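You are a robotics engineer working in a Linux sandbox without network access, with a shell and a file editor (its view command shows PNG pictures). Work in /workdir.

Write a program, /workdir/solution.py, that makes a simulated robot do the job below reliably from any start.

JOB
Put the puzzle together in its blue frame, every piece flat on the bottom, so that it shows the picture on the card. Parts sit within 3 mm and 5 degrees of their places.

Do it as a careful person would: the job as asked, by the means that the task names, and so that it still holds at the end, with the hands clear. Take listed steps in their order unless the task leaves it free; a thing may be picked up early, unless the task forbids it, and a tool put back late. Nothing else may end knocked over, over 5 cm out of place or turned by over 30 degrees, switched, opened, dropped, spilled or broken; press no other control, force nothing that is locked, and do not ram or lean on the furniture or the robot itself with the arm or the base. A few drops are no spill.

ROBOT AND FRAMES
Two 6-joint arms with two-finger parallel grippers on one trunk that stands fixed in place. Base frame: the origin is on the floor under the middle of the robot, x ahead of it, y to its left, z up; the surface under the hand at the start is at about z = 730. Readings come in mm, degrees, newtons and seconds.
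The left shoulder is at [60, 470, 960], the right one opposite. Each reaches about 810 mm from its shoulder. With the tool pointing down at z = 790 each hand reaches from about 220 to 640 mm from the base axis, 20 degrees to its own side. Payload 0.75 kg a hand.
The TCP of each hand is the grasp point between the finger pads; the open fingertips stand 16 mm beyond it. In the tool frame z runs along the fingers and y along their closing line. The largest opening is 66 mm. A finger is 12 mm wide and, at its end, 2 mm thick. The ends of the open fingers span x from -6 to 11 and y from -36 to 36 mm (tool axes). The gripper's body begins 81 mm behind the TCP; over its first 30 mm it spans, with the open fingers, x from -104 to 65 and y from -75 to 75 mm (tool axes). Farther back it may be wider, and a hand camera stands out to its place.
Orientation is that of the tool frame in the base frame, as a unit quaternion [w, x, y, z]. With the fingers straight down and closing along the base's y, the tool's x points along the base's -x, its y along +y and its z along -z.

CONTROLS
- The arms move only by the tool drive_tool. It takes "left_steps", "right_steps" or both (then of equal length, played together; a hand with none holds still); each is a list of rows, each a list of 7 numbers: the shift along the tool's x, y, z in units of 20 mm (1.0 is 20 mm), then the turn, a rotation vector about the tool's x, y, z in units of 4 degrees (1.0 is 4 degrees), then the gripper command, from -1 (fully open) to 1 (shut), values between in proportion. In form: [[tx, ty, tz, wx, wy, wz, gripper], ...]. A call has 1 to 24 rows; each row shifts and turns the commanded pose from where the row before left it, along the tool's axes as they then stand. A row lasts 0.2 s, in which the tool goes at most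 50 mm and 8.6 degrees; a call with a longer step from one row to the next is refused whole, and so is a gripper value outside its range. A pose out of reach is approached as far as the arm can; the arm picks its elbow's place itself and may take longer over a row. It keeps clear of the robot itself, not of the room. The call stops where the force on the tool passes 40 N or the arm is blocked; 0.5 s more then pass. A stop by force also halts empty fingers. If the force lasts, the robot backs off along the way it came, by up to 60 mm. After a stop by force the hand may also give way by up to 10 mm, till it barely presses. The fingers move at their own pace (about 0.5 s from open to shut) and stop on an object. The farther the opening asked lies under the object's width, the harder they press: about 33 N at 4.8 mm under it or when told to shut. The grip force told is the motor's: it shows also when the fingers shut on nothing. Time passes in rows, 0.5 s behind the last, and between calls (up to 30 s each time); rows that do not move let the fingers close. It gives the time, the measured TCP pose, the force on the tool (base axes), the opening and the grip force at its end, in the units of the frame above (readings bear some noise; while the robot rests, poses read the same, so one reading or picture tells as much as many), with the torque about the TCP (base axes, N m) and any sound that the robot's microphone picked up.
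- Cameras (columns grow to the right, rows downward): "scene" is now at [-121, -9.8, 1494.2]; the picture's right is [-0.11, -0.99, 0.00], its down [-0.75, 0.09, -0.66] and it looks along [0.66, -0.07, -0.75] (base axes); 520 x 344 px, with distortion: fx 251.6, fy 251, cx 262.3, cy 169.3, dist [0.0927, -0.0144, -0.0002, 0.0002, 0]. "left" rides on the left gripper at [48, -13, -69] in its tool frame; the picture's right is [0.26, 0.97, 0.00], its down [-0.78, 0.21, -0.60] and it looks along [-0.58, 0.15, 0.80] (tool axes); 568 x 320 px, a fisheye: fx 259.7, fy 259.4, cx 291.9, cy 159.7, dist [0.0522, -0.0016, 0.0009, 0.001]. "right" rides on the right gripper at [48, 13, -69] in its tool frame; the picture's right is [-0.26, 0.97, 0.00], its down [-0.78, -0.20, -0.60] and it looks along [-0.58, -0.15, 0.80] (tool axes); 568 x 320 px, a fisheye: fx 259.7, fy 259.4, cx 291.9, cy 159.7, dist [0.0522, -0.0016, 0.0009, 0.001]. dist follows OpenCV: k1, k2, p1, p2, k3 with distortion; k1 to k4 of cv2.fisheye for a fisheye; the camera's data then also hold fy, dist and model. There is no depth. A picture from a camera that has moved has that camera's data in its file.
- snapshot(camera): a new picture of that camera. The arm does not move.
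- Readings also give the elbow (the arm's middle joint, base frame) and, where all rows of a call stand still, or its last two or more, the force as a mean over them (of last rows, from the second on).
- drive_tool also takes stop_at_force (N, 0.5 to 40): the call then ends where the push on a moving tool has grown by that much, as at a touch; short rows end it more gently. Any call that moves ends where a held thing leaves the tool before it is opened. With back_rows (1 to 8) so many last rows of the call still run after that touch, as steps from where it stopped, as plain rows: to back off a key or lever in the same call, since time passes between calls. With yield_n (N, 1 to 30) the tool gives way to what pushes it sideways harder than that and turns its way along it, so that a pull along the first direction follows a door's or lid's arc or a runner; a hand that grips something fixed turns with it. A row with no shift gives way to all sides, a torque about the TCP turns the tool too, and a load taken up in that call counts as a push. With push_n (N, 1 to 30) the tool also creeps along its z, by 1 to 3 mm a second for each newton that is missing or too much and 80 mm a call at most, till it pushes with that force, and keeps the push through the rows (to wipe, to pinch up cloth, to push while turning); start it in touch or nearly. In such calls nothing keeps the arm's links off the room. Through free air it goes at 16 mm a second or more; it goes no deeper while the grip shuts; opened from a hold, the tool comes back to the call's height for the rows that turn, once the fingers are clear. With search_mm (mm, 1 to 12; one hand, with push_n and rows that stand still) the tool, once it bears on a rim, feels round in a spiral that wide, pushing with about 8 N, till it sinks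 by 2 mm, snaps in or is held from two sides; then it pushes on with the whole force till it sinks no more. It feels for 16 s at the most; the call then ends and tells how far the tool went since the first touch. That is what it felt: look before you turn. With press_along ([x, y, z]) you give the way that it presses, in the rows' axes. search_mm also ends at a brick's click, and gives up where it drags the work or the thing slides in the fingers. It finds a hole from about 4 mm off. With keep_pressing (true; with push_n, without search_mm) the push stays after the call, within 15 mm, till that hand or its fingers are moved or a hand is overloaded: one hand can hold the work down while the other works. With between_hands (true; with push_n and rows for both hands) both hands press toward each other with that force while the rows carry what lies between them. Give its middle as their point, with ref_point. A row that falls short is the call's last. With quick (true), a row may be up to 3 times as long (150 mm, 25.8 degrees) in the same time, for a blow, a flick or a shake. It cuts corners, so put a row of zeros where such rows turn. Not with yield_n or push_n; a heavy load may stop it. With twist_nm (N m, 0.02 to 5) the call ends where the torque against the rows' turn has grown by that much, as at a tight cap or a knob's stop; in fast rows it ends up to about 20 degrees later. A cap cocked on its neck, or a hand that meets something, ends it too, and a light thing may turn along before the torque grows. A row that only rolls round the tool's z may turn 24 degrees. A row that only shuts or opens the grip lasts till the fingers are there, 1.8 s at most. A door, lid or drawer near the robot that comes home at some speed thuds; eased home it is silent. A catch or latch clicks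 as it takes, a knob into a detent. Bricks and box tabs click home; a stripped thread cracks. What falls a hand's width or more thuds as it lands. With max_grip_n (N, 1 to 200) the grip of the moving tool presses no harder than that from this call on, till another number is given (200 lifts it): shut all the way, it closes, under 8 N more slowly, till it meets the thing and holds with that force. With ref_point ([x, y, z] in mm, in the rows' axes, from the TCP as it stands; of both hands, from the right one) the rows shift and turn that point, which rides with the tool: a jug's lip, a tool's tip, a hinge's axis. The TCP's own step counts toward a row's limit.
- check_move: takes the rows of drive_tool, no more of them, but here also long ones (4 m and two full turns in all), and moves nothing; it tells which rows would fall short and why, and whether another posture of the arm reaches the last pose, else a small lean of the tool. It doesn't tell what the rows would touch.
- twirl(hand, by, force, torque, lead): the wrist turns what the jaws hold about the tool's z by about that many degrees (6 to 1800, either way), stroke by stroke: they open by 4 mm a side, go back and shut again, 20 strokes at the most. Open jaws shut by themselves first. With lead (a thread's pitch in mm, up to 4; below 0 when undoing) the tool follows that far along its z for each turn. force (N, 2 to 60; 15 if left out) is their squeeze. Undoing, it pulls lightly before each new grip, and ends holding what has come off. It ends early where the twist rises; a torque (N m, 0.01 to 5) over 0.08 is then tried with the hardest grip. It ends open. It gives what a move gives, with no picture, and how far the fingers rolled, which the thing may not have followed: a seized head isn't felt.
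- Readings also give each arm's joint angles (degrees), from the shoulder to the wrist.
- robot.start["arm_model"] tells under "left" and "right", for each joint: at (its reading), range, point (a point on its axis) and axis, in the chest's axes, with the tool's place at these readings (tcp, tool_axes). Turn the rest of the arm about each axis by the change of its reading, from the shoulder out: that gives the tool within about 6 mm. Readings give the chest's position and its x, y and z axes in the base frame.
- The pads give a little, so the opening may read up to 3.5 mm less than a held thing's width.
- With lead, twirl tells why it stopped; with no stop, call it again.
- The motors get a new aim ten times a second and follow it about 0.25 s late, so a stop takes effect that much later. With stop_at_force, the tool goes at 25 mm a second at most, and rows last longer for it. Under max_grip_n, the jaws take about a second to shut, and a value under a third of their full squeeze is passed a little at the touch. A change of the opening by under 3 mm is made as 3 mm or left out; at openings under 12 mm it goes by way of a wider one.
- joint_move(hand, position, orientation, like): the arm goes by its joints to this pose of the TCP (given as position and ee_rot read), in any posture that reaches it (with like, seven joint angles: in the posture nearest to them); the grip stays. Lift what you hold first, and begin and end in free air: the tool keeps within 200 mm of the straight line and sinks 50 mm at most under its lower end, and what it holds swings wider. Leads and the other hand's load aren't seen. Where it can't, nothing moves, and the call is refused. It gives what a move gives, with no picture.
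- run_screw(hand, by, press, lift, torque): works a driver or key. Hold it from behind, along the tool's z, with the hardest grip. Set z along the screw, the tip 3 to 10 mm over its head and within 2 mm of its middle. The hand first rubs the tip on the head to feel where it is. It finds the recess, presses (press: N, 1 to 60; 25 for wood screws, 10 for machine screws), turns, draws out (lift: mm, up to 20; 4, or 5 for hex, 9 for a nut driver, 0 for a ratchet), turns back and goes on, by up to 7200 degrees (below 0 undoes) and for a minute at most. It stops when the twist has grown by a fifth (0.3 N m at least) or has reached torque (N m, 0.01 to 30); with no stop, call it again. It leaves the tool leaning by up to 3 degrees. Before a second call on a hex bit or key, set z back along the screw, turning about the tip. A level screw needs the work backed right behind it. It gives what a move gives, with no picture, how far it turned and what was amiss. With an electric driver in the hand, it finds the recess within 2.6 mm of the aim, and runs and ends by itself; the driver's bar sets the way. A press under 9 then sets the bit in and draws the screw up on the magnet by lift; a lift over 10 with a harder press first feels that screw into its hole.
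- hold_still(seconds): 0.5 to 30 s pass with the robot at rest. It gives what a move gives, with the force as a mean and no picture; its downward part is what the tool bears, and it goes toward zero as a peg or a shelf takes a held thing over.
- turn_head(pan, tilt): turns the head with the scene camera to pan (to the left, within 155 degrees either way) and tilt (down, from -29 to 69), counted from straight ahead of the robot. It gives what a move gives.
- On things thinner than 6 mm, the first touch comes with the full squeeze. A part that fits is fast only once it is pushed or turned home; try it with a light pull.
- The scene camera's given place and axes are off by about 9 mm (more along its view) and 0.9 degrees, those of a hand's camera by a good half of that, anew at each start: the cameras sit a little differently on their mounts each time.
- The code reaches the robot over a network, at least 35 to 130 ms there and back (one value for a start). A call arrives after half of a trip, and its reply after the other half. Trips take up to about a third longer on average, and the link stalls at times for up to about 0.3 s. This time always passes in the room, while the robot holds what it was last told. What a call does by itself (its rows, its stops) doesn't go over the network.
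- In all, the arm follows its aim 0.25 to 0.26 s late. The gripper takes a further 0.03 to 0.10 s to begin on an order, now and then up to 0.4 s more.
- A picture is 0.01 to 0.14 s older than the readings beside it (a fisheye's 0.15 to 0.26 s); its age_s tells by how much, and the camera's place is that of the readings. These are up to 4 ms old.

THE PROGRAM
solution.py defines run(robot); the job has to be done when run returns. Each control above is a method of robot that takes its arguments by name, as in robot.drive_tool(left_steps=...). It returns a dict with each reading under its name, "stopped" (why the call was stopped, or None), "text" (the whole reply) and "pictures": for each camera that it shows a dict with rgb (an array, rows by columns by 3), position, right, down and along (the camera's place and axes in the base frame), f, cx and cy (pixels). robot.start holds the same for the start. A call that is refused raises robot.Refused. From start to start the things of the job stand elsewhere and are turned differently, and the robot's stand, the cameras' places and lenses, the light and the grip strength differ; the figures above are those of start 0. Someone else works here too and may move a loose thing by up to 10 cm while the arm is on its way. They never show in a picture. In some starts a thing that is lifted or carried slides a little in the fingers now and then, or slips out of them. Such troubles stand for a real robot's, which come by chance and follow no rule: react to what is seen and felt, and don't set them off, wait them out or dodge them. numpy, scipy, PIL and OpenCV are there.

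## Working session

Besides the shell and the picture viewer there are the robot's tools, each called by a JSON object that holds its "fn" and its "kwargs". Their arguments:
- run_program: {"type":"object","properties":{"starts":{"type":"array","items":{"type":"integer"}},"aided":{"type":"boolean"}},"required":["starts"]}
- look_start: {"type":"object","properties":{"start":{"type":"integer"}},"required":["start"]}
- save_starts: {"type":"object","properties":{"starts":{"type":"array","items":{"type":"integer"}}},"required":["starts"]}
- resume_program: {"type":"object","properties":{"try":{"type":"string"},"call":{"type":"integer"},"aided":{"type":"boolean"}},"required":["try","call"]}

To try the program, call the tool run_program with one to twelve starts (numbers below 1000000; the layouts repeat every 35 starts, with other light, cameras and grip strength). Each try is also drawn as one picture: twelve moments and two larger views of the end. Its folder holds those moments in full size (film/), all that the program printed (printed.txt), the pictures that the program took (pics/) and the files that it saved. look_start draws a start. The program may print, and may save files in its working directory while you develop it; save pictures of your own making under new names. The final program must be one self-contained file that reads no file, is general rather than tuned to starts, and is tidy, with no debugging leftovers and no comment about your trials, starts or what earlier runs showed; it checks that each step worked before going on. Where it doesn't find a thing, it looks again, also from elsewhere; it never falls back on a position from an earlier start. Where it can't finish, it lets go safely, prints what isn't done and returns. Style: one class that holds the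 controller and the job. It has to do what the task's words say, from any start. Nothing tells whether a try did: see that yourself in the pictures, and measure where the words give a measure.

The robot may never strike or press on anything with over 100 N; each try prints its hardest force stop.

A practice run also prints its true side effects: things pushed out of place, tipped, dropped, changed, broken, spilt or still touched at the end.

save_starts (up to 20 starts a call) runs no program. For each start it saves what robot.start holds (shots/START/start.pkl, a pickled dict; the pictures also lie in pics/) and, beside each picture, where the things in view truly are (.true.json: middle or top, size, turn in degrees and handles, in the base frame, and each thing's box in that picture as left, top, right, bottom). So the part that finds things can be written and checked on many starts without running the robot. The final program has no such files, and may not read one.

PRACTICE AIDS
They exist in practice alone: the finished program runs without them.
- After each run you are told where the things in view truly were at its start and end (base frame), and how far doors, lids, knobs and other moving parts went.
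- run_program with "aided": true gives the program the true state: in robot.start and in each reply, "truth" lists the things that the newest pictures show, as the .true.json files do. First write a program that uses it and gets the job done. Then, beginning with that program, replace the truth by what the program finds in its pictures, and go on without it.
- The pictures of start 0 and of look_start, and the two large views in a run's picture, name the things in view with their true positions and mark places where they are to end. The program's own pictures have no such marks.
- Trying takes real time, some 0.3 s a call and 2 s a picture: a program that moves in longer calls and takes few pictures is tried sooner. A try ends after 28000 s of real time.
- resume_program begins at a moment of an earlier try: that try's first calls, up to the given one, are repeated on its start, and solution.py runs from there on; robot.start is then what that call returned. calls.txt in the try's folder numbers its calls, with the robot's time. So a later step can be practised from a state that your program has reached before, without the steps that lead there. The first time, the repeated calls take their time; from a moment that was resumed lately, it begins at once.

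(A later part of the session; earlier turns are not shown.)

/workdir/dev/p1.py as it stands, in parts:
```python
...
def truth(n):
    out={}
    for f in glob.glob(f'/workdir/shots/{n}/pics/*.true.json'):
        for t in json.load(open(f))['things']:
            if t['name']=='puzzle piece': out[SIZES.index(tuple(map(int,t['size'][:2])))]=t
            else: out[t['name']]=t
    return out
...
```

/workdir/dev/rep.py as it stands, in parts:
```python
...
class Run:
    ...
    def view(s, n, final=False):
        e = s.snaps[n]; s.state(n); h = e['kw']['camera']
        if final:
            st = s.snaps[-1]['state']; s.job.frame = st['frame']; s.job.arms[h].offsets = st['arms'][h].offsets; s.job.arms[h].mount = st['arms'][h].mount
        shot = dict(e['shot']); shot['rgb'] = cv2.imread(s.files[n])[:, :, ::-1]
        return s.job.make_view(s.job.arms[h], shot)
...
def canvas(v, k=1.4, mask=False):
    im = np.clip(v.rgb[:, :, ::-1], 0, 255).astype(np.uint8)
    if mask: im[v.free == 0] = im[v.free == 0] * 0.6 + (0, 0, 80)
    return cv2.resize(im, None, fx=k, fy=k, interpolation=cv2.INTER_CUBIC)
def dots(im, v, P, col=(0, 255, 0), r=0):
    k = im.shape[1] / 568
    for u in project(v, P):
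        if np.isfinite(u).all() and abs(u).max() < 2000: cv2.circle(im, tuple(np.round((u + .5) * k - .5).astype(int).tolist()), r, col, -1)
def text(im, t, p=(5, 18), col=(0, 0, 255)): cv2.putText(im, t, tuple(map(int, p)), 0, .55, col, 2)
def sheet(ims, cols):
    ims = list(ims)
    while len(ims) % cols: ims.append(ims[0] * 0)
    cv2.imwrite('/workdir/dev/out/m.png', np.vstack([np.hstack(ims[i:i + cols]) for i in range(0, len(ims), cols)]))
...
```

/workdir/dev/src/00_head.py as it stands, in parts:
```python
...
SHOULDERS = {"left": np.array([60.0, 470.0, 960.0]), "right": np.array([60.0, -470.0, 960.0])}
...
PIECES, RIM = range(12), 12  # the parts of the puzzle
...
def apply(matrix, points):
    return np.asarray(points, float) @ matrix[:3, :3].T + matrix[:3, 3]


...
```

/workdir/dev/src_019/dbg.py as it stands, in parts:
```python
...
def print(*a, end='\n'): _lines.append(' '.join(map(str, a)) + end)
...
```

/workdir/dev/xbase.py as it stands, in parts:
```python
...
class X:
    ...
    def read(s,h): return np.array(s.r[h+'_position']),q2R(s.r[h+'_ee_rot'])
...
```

```bash
cd /workdir/dev; awk '/snap 16 /,/snap 22 /' /workdir/runs/019_start3/notes.txt | sed 's/  */ /g'| cut -c1-120; awk '/snap 70 /,/snap 77 /' /workdir/runs/019_start14/notes.txt | sed 's/  */ /g'| cut -c1-120;  awk '/snap 197 /,/snap 203 /' /workdir/runs/019_start7/notes.txt | sed 's/  */ /g'| cut -c1-120; cat > g5.py <<'E'
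from rep import *
ims=[]
for a in sys.argv[2:]:
    name,n=a.split(':'); n=int(n); R=Run(name); v=R.view(n); j=R.job; im=canvas(v,float(sys.argv[1]))
    for i,k in j.loose.items(): dots(im,v,apply(k.pose,j.models[i].edges['point']),(0,255,255))
    text(im,a); ims.append(im)
sheet(ims,2 if len(ims)<=4 else 3)
E
rm -f out/m.png; python g5.py 1.1 019_start3:18 019_start3:19 019_start14:73 019_start14:74 019_start7:200 019_start2:222
```

```text
 snap 16 call 40
 snap 17 call 42
72.3 frame [ 436.31 -224.14 759.13] card True {6: 1.21, 7: 1.14, 8: 1.09, 10: 1.0, 11: 1.21, 3: 1.2, 0: 1.21, 9: 1.22, 2
72.3 == piece 8 right [1. 0.] 10.0 False [ 462.82 -405.78 756.87]
 snap 18 call 45
 snap 19 call 47
78.0 VANISHED
79.7 RECOVER 8 [ 462.82 -405.78 756.87]
 snap 20 call 50
81.0 == piece 8 right [1. 0.] 10.0 False [ 446.87 -469.71 755.02]
 snap 21 call 53
 snap 22 call 55
 snap 70 call 175
232.3 held [-0. -0. -0.01 -0. 0.01 0.01] 0.93
232.3 frame [ 0.31 0.14 -0.12 -0.05 -0.05 0.01] 0.65 276
232.3 at [-1.26 0.3 5.01 0.2 0.25 -0.07] goal [-0.8 -0.8 3.13 0. ]
232.3 RIM 4.81 5.2 5.13
 snap 71 call 177
233.4 held [ 0. 0. 0. 0.01 0. -0. ] 0.94
233.4 frame [ 0.43 0.1 0.17 0.01 -0.02 0.11] 0.67 277
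233.4 at [-0.69 -0.56 5.28 -0.03 0.06 -0.04] goal [0. 0. 4.86 0. ]
233.4 LOWER 0.72 5.24 5.31 5.16
 snap 72 call 180
236.0 frame [ 0. -0.28 -0.19 0.04 0.21 0.02] 0.7 496
236.0 SEAT 11 [-0.98 -0.27 -0.2 0.4 -0.28 0.28] 0.85 0.09
239.6 == piece 4 left [0. 1.] 18.0 False [280.98 69.26 757.59]
 snap 73 call 186
 snap 74 call 188
246.4 VANISHED
248.2 RECOVER 4 [280.98 69.26 757.59]
 snap 75 call 191
252.8 == piece 4 right [-0. -1.] 10.0 False [368.75 36.4 754.97]
 snap 76 call 197
 snap 77 call 199
 snap 197 call 456
 snap 198 call 458
520.5 pick 15.0 [-1.11 -1.77 14.95 -0.17 0.14 -0.26] 0.97
 snap 199 call 460
521.7 pick 0.0 [-0.81 0.26 0.31 -0.06 0.07 -0.27] 0.98
523.0 shut 51.1 52.2
STOP stopped in row 4 (right hand): the held thing left the tool; the commanded pose is now the measured one time_s: 524
 snap 200 call 463
524.7 GONE 45.4
524.7 GIVE UP 7
527.3 == piece 7 right [-1. -0.] 0.0 False [ 462.31 -409.41 754.67]
 snap 201 call 468
 snap 202 call 470
531.5 pick 15.0 [ 0.39 -0.44 17.46 0.67 -0.16 -0.15] 0.98
 snap 203 call 472
```

View /workdir/dev/out/m.png

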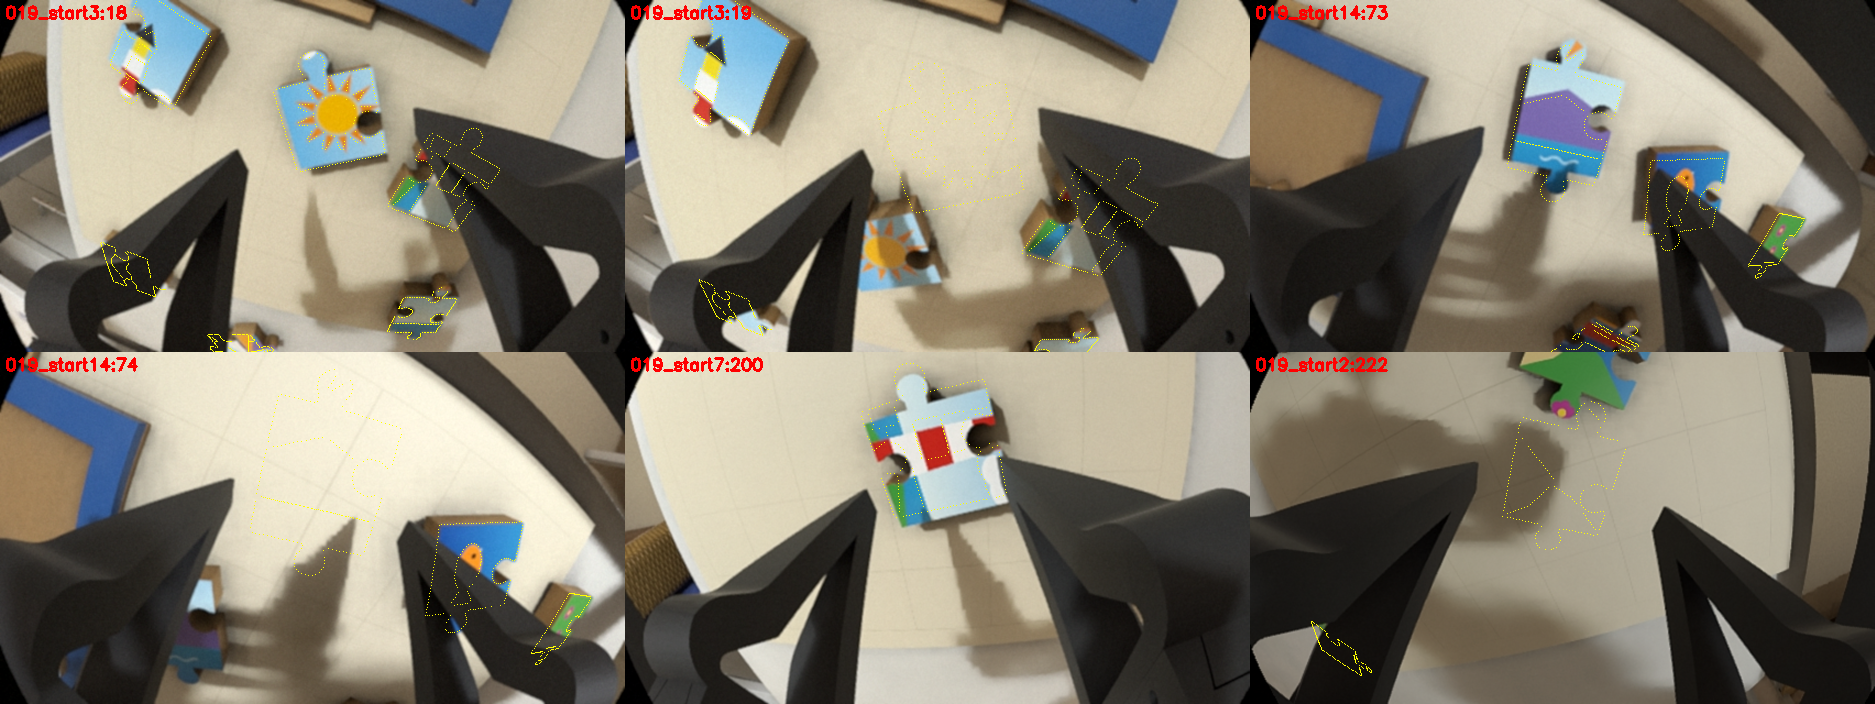

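```bash
cd /workdir/dev; for a in "2 191" "3 122" "9 69" "0 244"; do set -- $a; echo "-- $a"; awk "/snap $2 /,/snap $(($2+3)) /" /workdir/runs/019_start$1/notes.txt | grep -v "snap\|frame" | sed 's/  */ /g' | cut -c1-100; done; grep ' == \|CHECK ' /workdir/runs/019_start9/notes.txt | sed 's/  */ /g' | cut -c1-110 | head -24; grep -B12 "left the tool" /workdir/runs/01[5-8]*/notes.txt | grep -v "snap\|frame" | sed 's/  */ /g' | cut -c15-150
```

```text
-- 2 191
516.2 SEAT 0 [-0.13 -0.84 2.46 5.88 0.43 1.43] 0.94 5.02
516.2 PRESS 0
525.0 SHOVE -0.35 -0.91 [ 2.47 -0.36]
527.0 SHOVE -0.35 -0.91 [ 3.67 -1.09]
529.4 SHOVE -0.35 -0.91 [ 1.27 -0.36]
532.2 SEAT 0 [ 1.16 -0.24 0.19 0.96 -0.24 1.53] 0.86 0.69
536.8 == piece 1 left [-0. -1.] 31.0 True [528.45 -10.34 755.89]
-- 3 122
298.3 SEAT 5 [-0.1 0.29 3.56 2.76 2.33 0.74] 0.78 5.89
298.3 PRESS 5
306.5 SHOVE -0.18 0.19 [ 2.28 -2.54]
308.7 SHOVE -0.18 0.19 [ 2.34 -2.64]
311.1 SHOVE -0.18 0.19 [ 1.6 -1.46]
313.8 SEAT 5 [-0.43 0.76 0.67 0.49 0.44 0.8 ] 0.64 1.1
313.8 == piece 6 right [0. 1.] 10.0 False [ 593.47 -536.03 754.27]
-- 9 69
201.1 SEAT 5 [ 0.31 -0.26 1.73 1.51 1.48 -0.13] 0.65 3.1
201.1 PRESS 5
209.4 SHOVE 0.33 -0.25 [ 1.32 -1.65]
211.2 SHOVE 0.33 -0.25 [ 1.42 -1.75]
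213.3 SHOVE 0.33 -0.25 [ 1.52 -1.72]
216.2 SEAT 5 [-0.33 0.61 -0.01 0.21 -0.51 0.04] 0.61 0.37
216.2 == piece 0 right [1. 0.] 10.0 False [325.93 56.32 753.14]
-- 0 244
634.8 SEAT 3 [-2.21 1.96 3.19 1.67 -0.63 -0.15] 0.66 4.26
634.8 PRESS 3
643.4 SHOVE -2.2 1.95 [ 3.42 -3.45]
646.0 SHOVE -2.2 1.95 [ 3.64 -3.99]
649.1 SHOVE -2.2 1.95 [ 3.55 -3.97]
652.2 SEAT 3 [-1.75 2.08 3.12 2.62 -0.34 -0.49] 0.66 4.81
652.2 PRESS 3
63.5 == piece 8 right [1. 0.] 10.0 False [ 443.43 -403.22 754.74]
93.5 == piece 9 right [-0. -1.] 10.0 False [ 300.54 -596.08 752.06]
CHECK right hand would fall short: row 6 (row 6: the arm is stretched; short by 11.0 mm and 1.0 degrees; anoth
128.4 == piece 4 right [0. 1.] 10.0 False [319.42 -35.46 753.24]
162.2 == piece 5 right [1. 0.] 10.0 False [ 392.39 -677.12 747.77]
216.2 == piece 0 right [1. 0.] 10.0 False [325.93 56.32 753.14]
253.3 == piece 1 right [0. 1.] 25.0 False [529.78 -58.07 753.3 ]
284.5 == piece 11 right [0. 1.] 10.0 False [ 357.07 -492.4 753.93]
318.0 == piece 6 right [-0. -1.] 10.0 False [ 538.01 -681.72 746.16]
356.6 == piece 7 right [-1. -0.] 0.0 False [ 597.21 -495.66 753.93]
394.4 == piece 2 left [-1. -0.] 10.0 True [502.13 196.58 751.22]
422.4 == piece 10 left [1. 0.] 36.0 True [625.4 74.81 751.04]
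453.3 == piece 10 right [-1. -0.] 10.0 False [413.14 -39.1 755.04]
550.9 == piece 10 right [-1. -0.] 0.0 False [ 531.88 -422.04 754.93]
583.2 == piece 2 right [-1. -0.] 10.0 False [324.53 -9.17 753.66]
632.8 == piece 3 left [-0. -1.] 0.0 True [421.63 50.04 753.69]
CHECK right hand would fall short: row 6 (row 6: the arm is stretched; short by 13.0 mm and 2.0 degrees; anoth
663.1 == piece 3 right [0. 1.] 10.0 False [323.12 -7.48 754.19]
760.4 == piece 9 right [-0. -1.] 10.0 False [ 480.24 -204.46 756.42]
767.4 == piece 9 right [-0. -1.] 10.0 False [ 479.71 -205.31 758.23]
772.1 == piece 9 right [-0. -1.] 10.0 False [ 479.79 -205.26 758.16]
777.0 == piece 9 right [-0. -1.] 10.0 False [ 479.77 -205.84 758.03]
781.9 == piece 9 right [-0. -1.] 10.0 False [ 479.21 -205.45 758.38]
786.6 == piece 9 right [-0. -1.] 10.0 False [ 478.62 -204.51 759.99]
018_start0/notes.txt-805.8 SEAT 1 [-0.37 0.2 -0.87 0.31 -0.66 0.24] 0.71 -0.44
018_start0/notes.txt-810.2 == piece 2 left [-1. -0.] 31.0 True [631.16 132.23 749.96]
018_start0/notes.txt-816.7 pick 15.0 [ 0.47 3.3 14.49 0.04 0.29 -0.43] 0.78
018_start0/notes.txt-817.9 pick 0.0 [ 0.28 0.96 -0.86 0.26 0.26 -0.13] 0.75
018_start0/notes.txt-819.7 shut 46.2 47.2
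018_start0/notes.txt-821.1 held [-0.69 0.48 0.04 0.12 0.35 0.79] 0.82
018_start0/notes.txt:STOP stopped in row 5 (left hand): the held thing left the tool; the commanded pose is now the measured one time_s:

018_start2/notes.txt-336.0 pick 15.0 [-0.21 1.18 15.5 -0.3 -0.41 -0.13] 0.95
018_start2/notes.txt-337.3 pick 0.0 [ 0.24 0.63 0.77 -0.05 -0.15 -0.16] 0.94
018_start2/notes.txt-338.7 shut 41.0 48.2
018_start2/notes.txt-338.7 GIVE UP 10
018_start2/notes.txt-341.6 == piece 10 left [1. 0.] 31.0 True [378.08 266.54 750.42]
018_start2/notes.txt-346.6 pick 15.0 [ 1.03 3. 17.64 0.45 0.03 -0.29] 0.95
018_start2/notes.txt-348.1 pick 0.0 [ 1.08 0.29 -0.2 -0.03 -0.15 -0.08] 0.94
018_start2/notes.txt-349.5 shut 47.1 48.2
018_start2/notes.txt:STOP stopped in row 3 (left hand): the held thing left the tool; the commanded pose is now the measured one time_s:
```

```bash
cd /workdir/dev; cat p1.py; python - <<'E'
import json,glob
for s in (21,9):
  for f in glob.glob(f'/workdir/shots/{s}/pics/*scene*.true.json'):
    for t in json.load(open(f))['things']:
        if t['name']!='puzzle piece' or t['middle'][0]>580: print(s,t['name'],t.get('middle'),t.get('size'),t.get('turn',t.get('turned')),[k for k in t])
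E
```

```text
exec(open('rep.py').read())
def truth(n):
    out={}
    for f in glob.glob(f'/workdir/shots/{n}/pics/*.true.json'):
        for t in json.load(open(f))['things']:
            if t['name']=='puzzle piece': out[SIZES.index(tuple(map(int,t['size'][:2])))]=t
            else: out[t['name']]=t
    return out
j=None;tot=0
for n in range(35):
    tr=truth(n)
    tr.setdefault('puzzle frame',tr.get('cream project board'))
    if tr['puzzle frame'] is None: print(n,'no frame');continue
    if j is None: j=PuzzleJob(SimpleNamespace(start=pickle.load(open('../shots/0/start.pkl','rb'))));j.allowed=lambda a,t:True
    j.frame=pose((*tr['puzzle frame']['centre'][:2],758),turn('z',-90));c=tr.get('harbour picture card')
    j.card=pose((*c['centre'][:2],851),turn('z',c['yaw'])@turn('x',61)) if c else pose((j.frame[0,3]+320,j.frame[1,3],851),turn('z',-90)@turn('x',61))
    j.placed={};j.loose={i:SimpleNamespace(pose=pose(np.add(tr[i]['centre'],(0,0,8)),turn('z',tr[i]['yaw']))@pose(-bbc(j.models[i]))) for i in PIECES if i in tr}
    out=[];t=time.time()
    for i in PIECES:
        if i not in j.loose: j.placed[i]=np.eye(4);out.append(f'({i}?)')
    for k in range(30):
        if not j.loose: break
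        p=j.next_move()
        if p is None: out.append(f'FAIL{[(i,j.centre_of(i)[:2].round().tolist()) for i in j.loose]}');break
        i,(arm,g,rest)=p;out.append(f'{i}'+arm.hand[0]+str(int(round(np.degrees(np.arccos(-g.tool[2,2])))))+('k' if abs(g.facing[(sum(divmod(i,4)))%2])<.5 else '')+('>' if rest is not None else ''))
        if rest is None: del j.loose[i];j.placed[i]=np.eye(4)
        else: j.loose[i].pose=rest;tot+=1
    print(n,j.frame[:2,3].astype(int),' '.join(out),f'{time.time()-t:.0f}s')
print(tot)Traceback (most recent call last):
  File "<stdin>", line 5, in <module>
KeyError: 'middle'
```

```bash
cd /workdir/dev; cat > p2.py <<'E'
exec(open('p1.py').read().split('j=None')[0])
for n in range(35):
    tr=truth(n); b=tr.get('cream project board'); c=tr.get('harbour picture card')
    s=''
    for i in PIECES:
        if i in tr:
            p=np.array(tr[i]['centre']); d=min(np.linalg.norm((p-sh)[:2]) for sh in SHOULDERS.values())
            if d>640 or p[0]<250: s+=f" P{i}{p.astype(int).tolist()} d{d:.0f} y{tr[i]['yaw']:.0f};"
    print(n,b and np.int_(b['centre'][:2]).tolist(),c and np.int_(c['centre'][:2]).tolist(),s)
print(b['size'], truth(0)['harbour picture card']['size'])
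E
python p2.py; timeout 550 python p1.py | grep -n "FAIL\|36" | cut -c1-170
```

```text
0 [430, -225] None  P1[556, -19, 747] d670 y111; P2[629, 133, 743] d661 y-177;
1 [330, -125] [660, -17]  P2[245, 208, 747] d321 y-35; P4[225, 70, 747] d433 y104; P9[217, -477, 747] d157 y84;
2 [380, -175] None  P1[518, -4, 747] d653 y56;
3 [430, -225] None  P10[527, -26, 747] d644 y18;
4 [330, -275] [660, -257]  P0[232, 36, 747] d467 y6; P9[223, -647, 747] d241 y-148; P11[211, -541, 747] d167 y-27;
5 [480, -125] None 
6 [380, -175] None 
7 [430, -175] None 
8 [380, -175] None  P1[534, -11, 747] d660 y82; P10[581, 72, 743] d656 y-5;
9 [430, -225] None  P10[628, 80, 743] d689 y-15;
10 [380, -275] None  P10[559, 12, 745] d677 y171;
11 [380, -175] [673, -289] 
12 [430, -75] None  P4[574, 5, 747] d693 y18;
13 [380, -75] None  P4[532, 15, 747] d656 y-57;
14 None None 
15 [430, -225] None  P1[568, -19, 747] d679 y-105;
16 [430, -125] None  P1[570, 48, 747] d662 y45;
17 [330, -75] [631, -29]  P0[232, 236, 747] d290 y6; P4[225, 120, 747] d387 y104;
18 [380, -125] [695, -179] 
19 [380, -75] None 
20 [380, -125] None 
21 [430, -175] None  P10[630, 90, 738] d685 y102;
22 [330, -225] [676, -255]  P0[221, 110, 747] d394 y173; P1[524, 26, 743] d642 y16; P4[225, -30, 747] d470 y104;
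23 [380, -125] None 
24 [380, -225] [726, -257]  P1[551, 0, 747] d680 y-73;
25 [380, -225] [709, -225] 
26 [380, -275] [705, -258] 
27 [480, -75] None  P1[634, 99, 747] d683 y-136; P8[630, -127, 747] d665 y-119;
28 [380, -175] [682, -245] 
29 [430, -75] None  P3[624, 165, 743] d641 y-46;
30 [330, -125] [667, -203]  P0[228, 208, 747] d311 y-34; P4[226, 50, 747] d452 y-85; P9[246, -532, 742] d196 y56; P11[217, -333, 747] d208 y103;
31 [430, -175] None  P1[546, -5, 747] d673 y-55;
32 [430, -125] None  P3[624, 135, 743] d656 y-112;
33 None None 
34 [430, -225] None  P3[613, 83, 744] d675 y-80; P10[529, -27, 747] d645 y-90;
16:15 [ 430 -225] 8r10 9r0 10l10> 10r18 11r10 4r10 5r0 6r10 7r10 0l10> 0r10 1l36> 1r10 2l10> 2r10 3r10 2s
17:16 [ 430 -125] 8r18> 8r18 9r10 4l25 10l0k> 10r18 11r10 5r10 6r10 7r10 0l10> 0r18 1l36> 1r10 2l10> 2r18 3l10> 3r10 3s
22:21 [ 430 -175] 8r10 9r0 4r0 5r10 0l10> 0r10 1l10> 1r10 11r0 6r10 7r10 2l18> 2r10 3l10> 3r10 FAIL[(10, [630.0, 90.0])] 6s
30:29 [430 -75] 8r18 9r10 10l36> 10r10 11r0 4l18 5r10 6r0 7r25k> 7r10 0l10 1l18 2l18 3l25k> 3r18 1s
35:34 [ 430 -225] 8r10 9r10 10r25> 10r10 11r10 4r10 5r10 6r10 7r10 0l10> 0r10 1r25 2l10> 2r10 3l36> 3r10 2sTraceback (most recent call last):
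  File "/workdir/dev/p2.py", line 10, in <module>
    print(b['size'], truth(0)['harbour picture card']['size'])
                     ~~~~~~~~^^^^^^^^^^^^^^^^^^^^^^^^
KeyError: 'harbour picture card'
```

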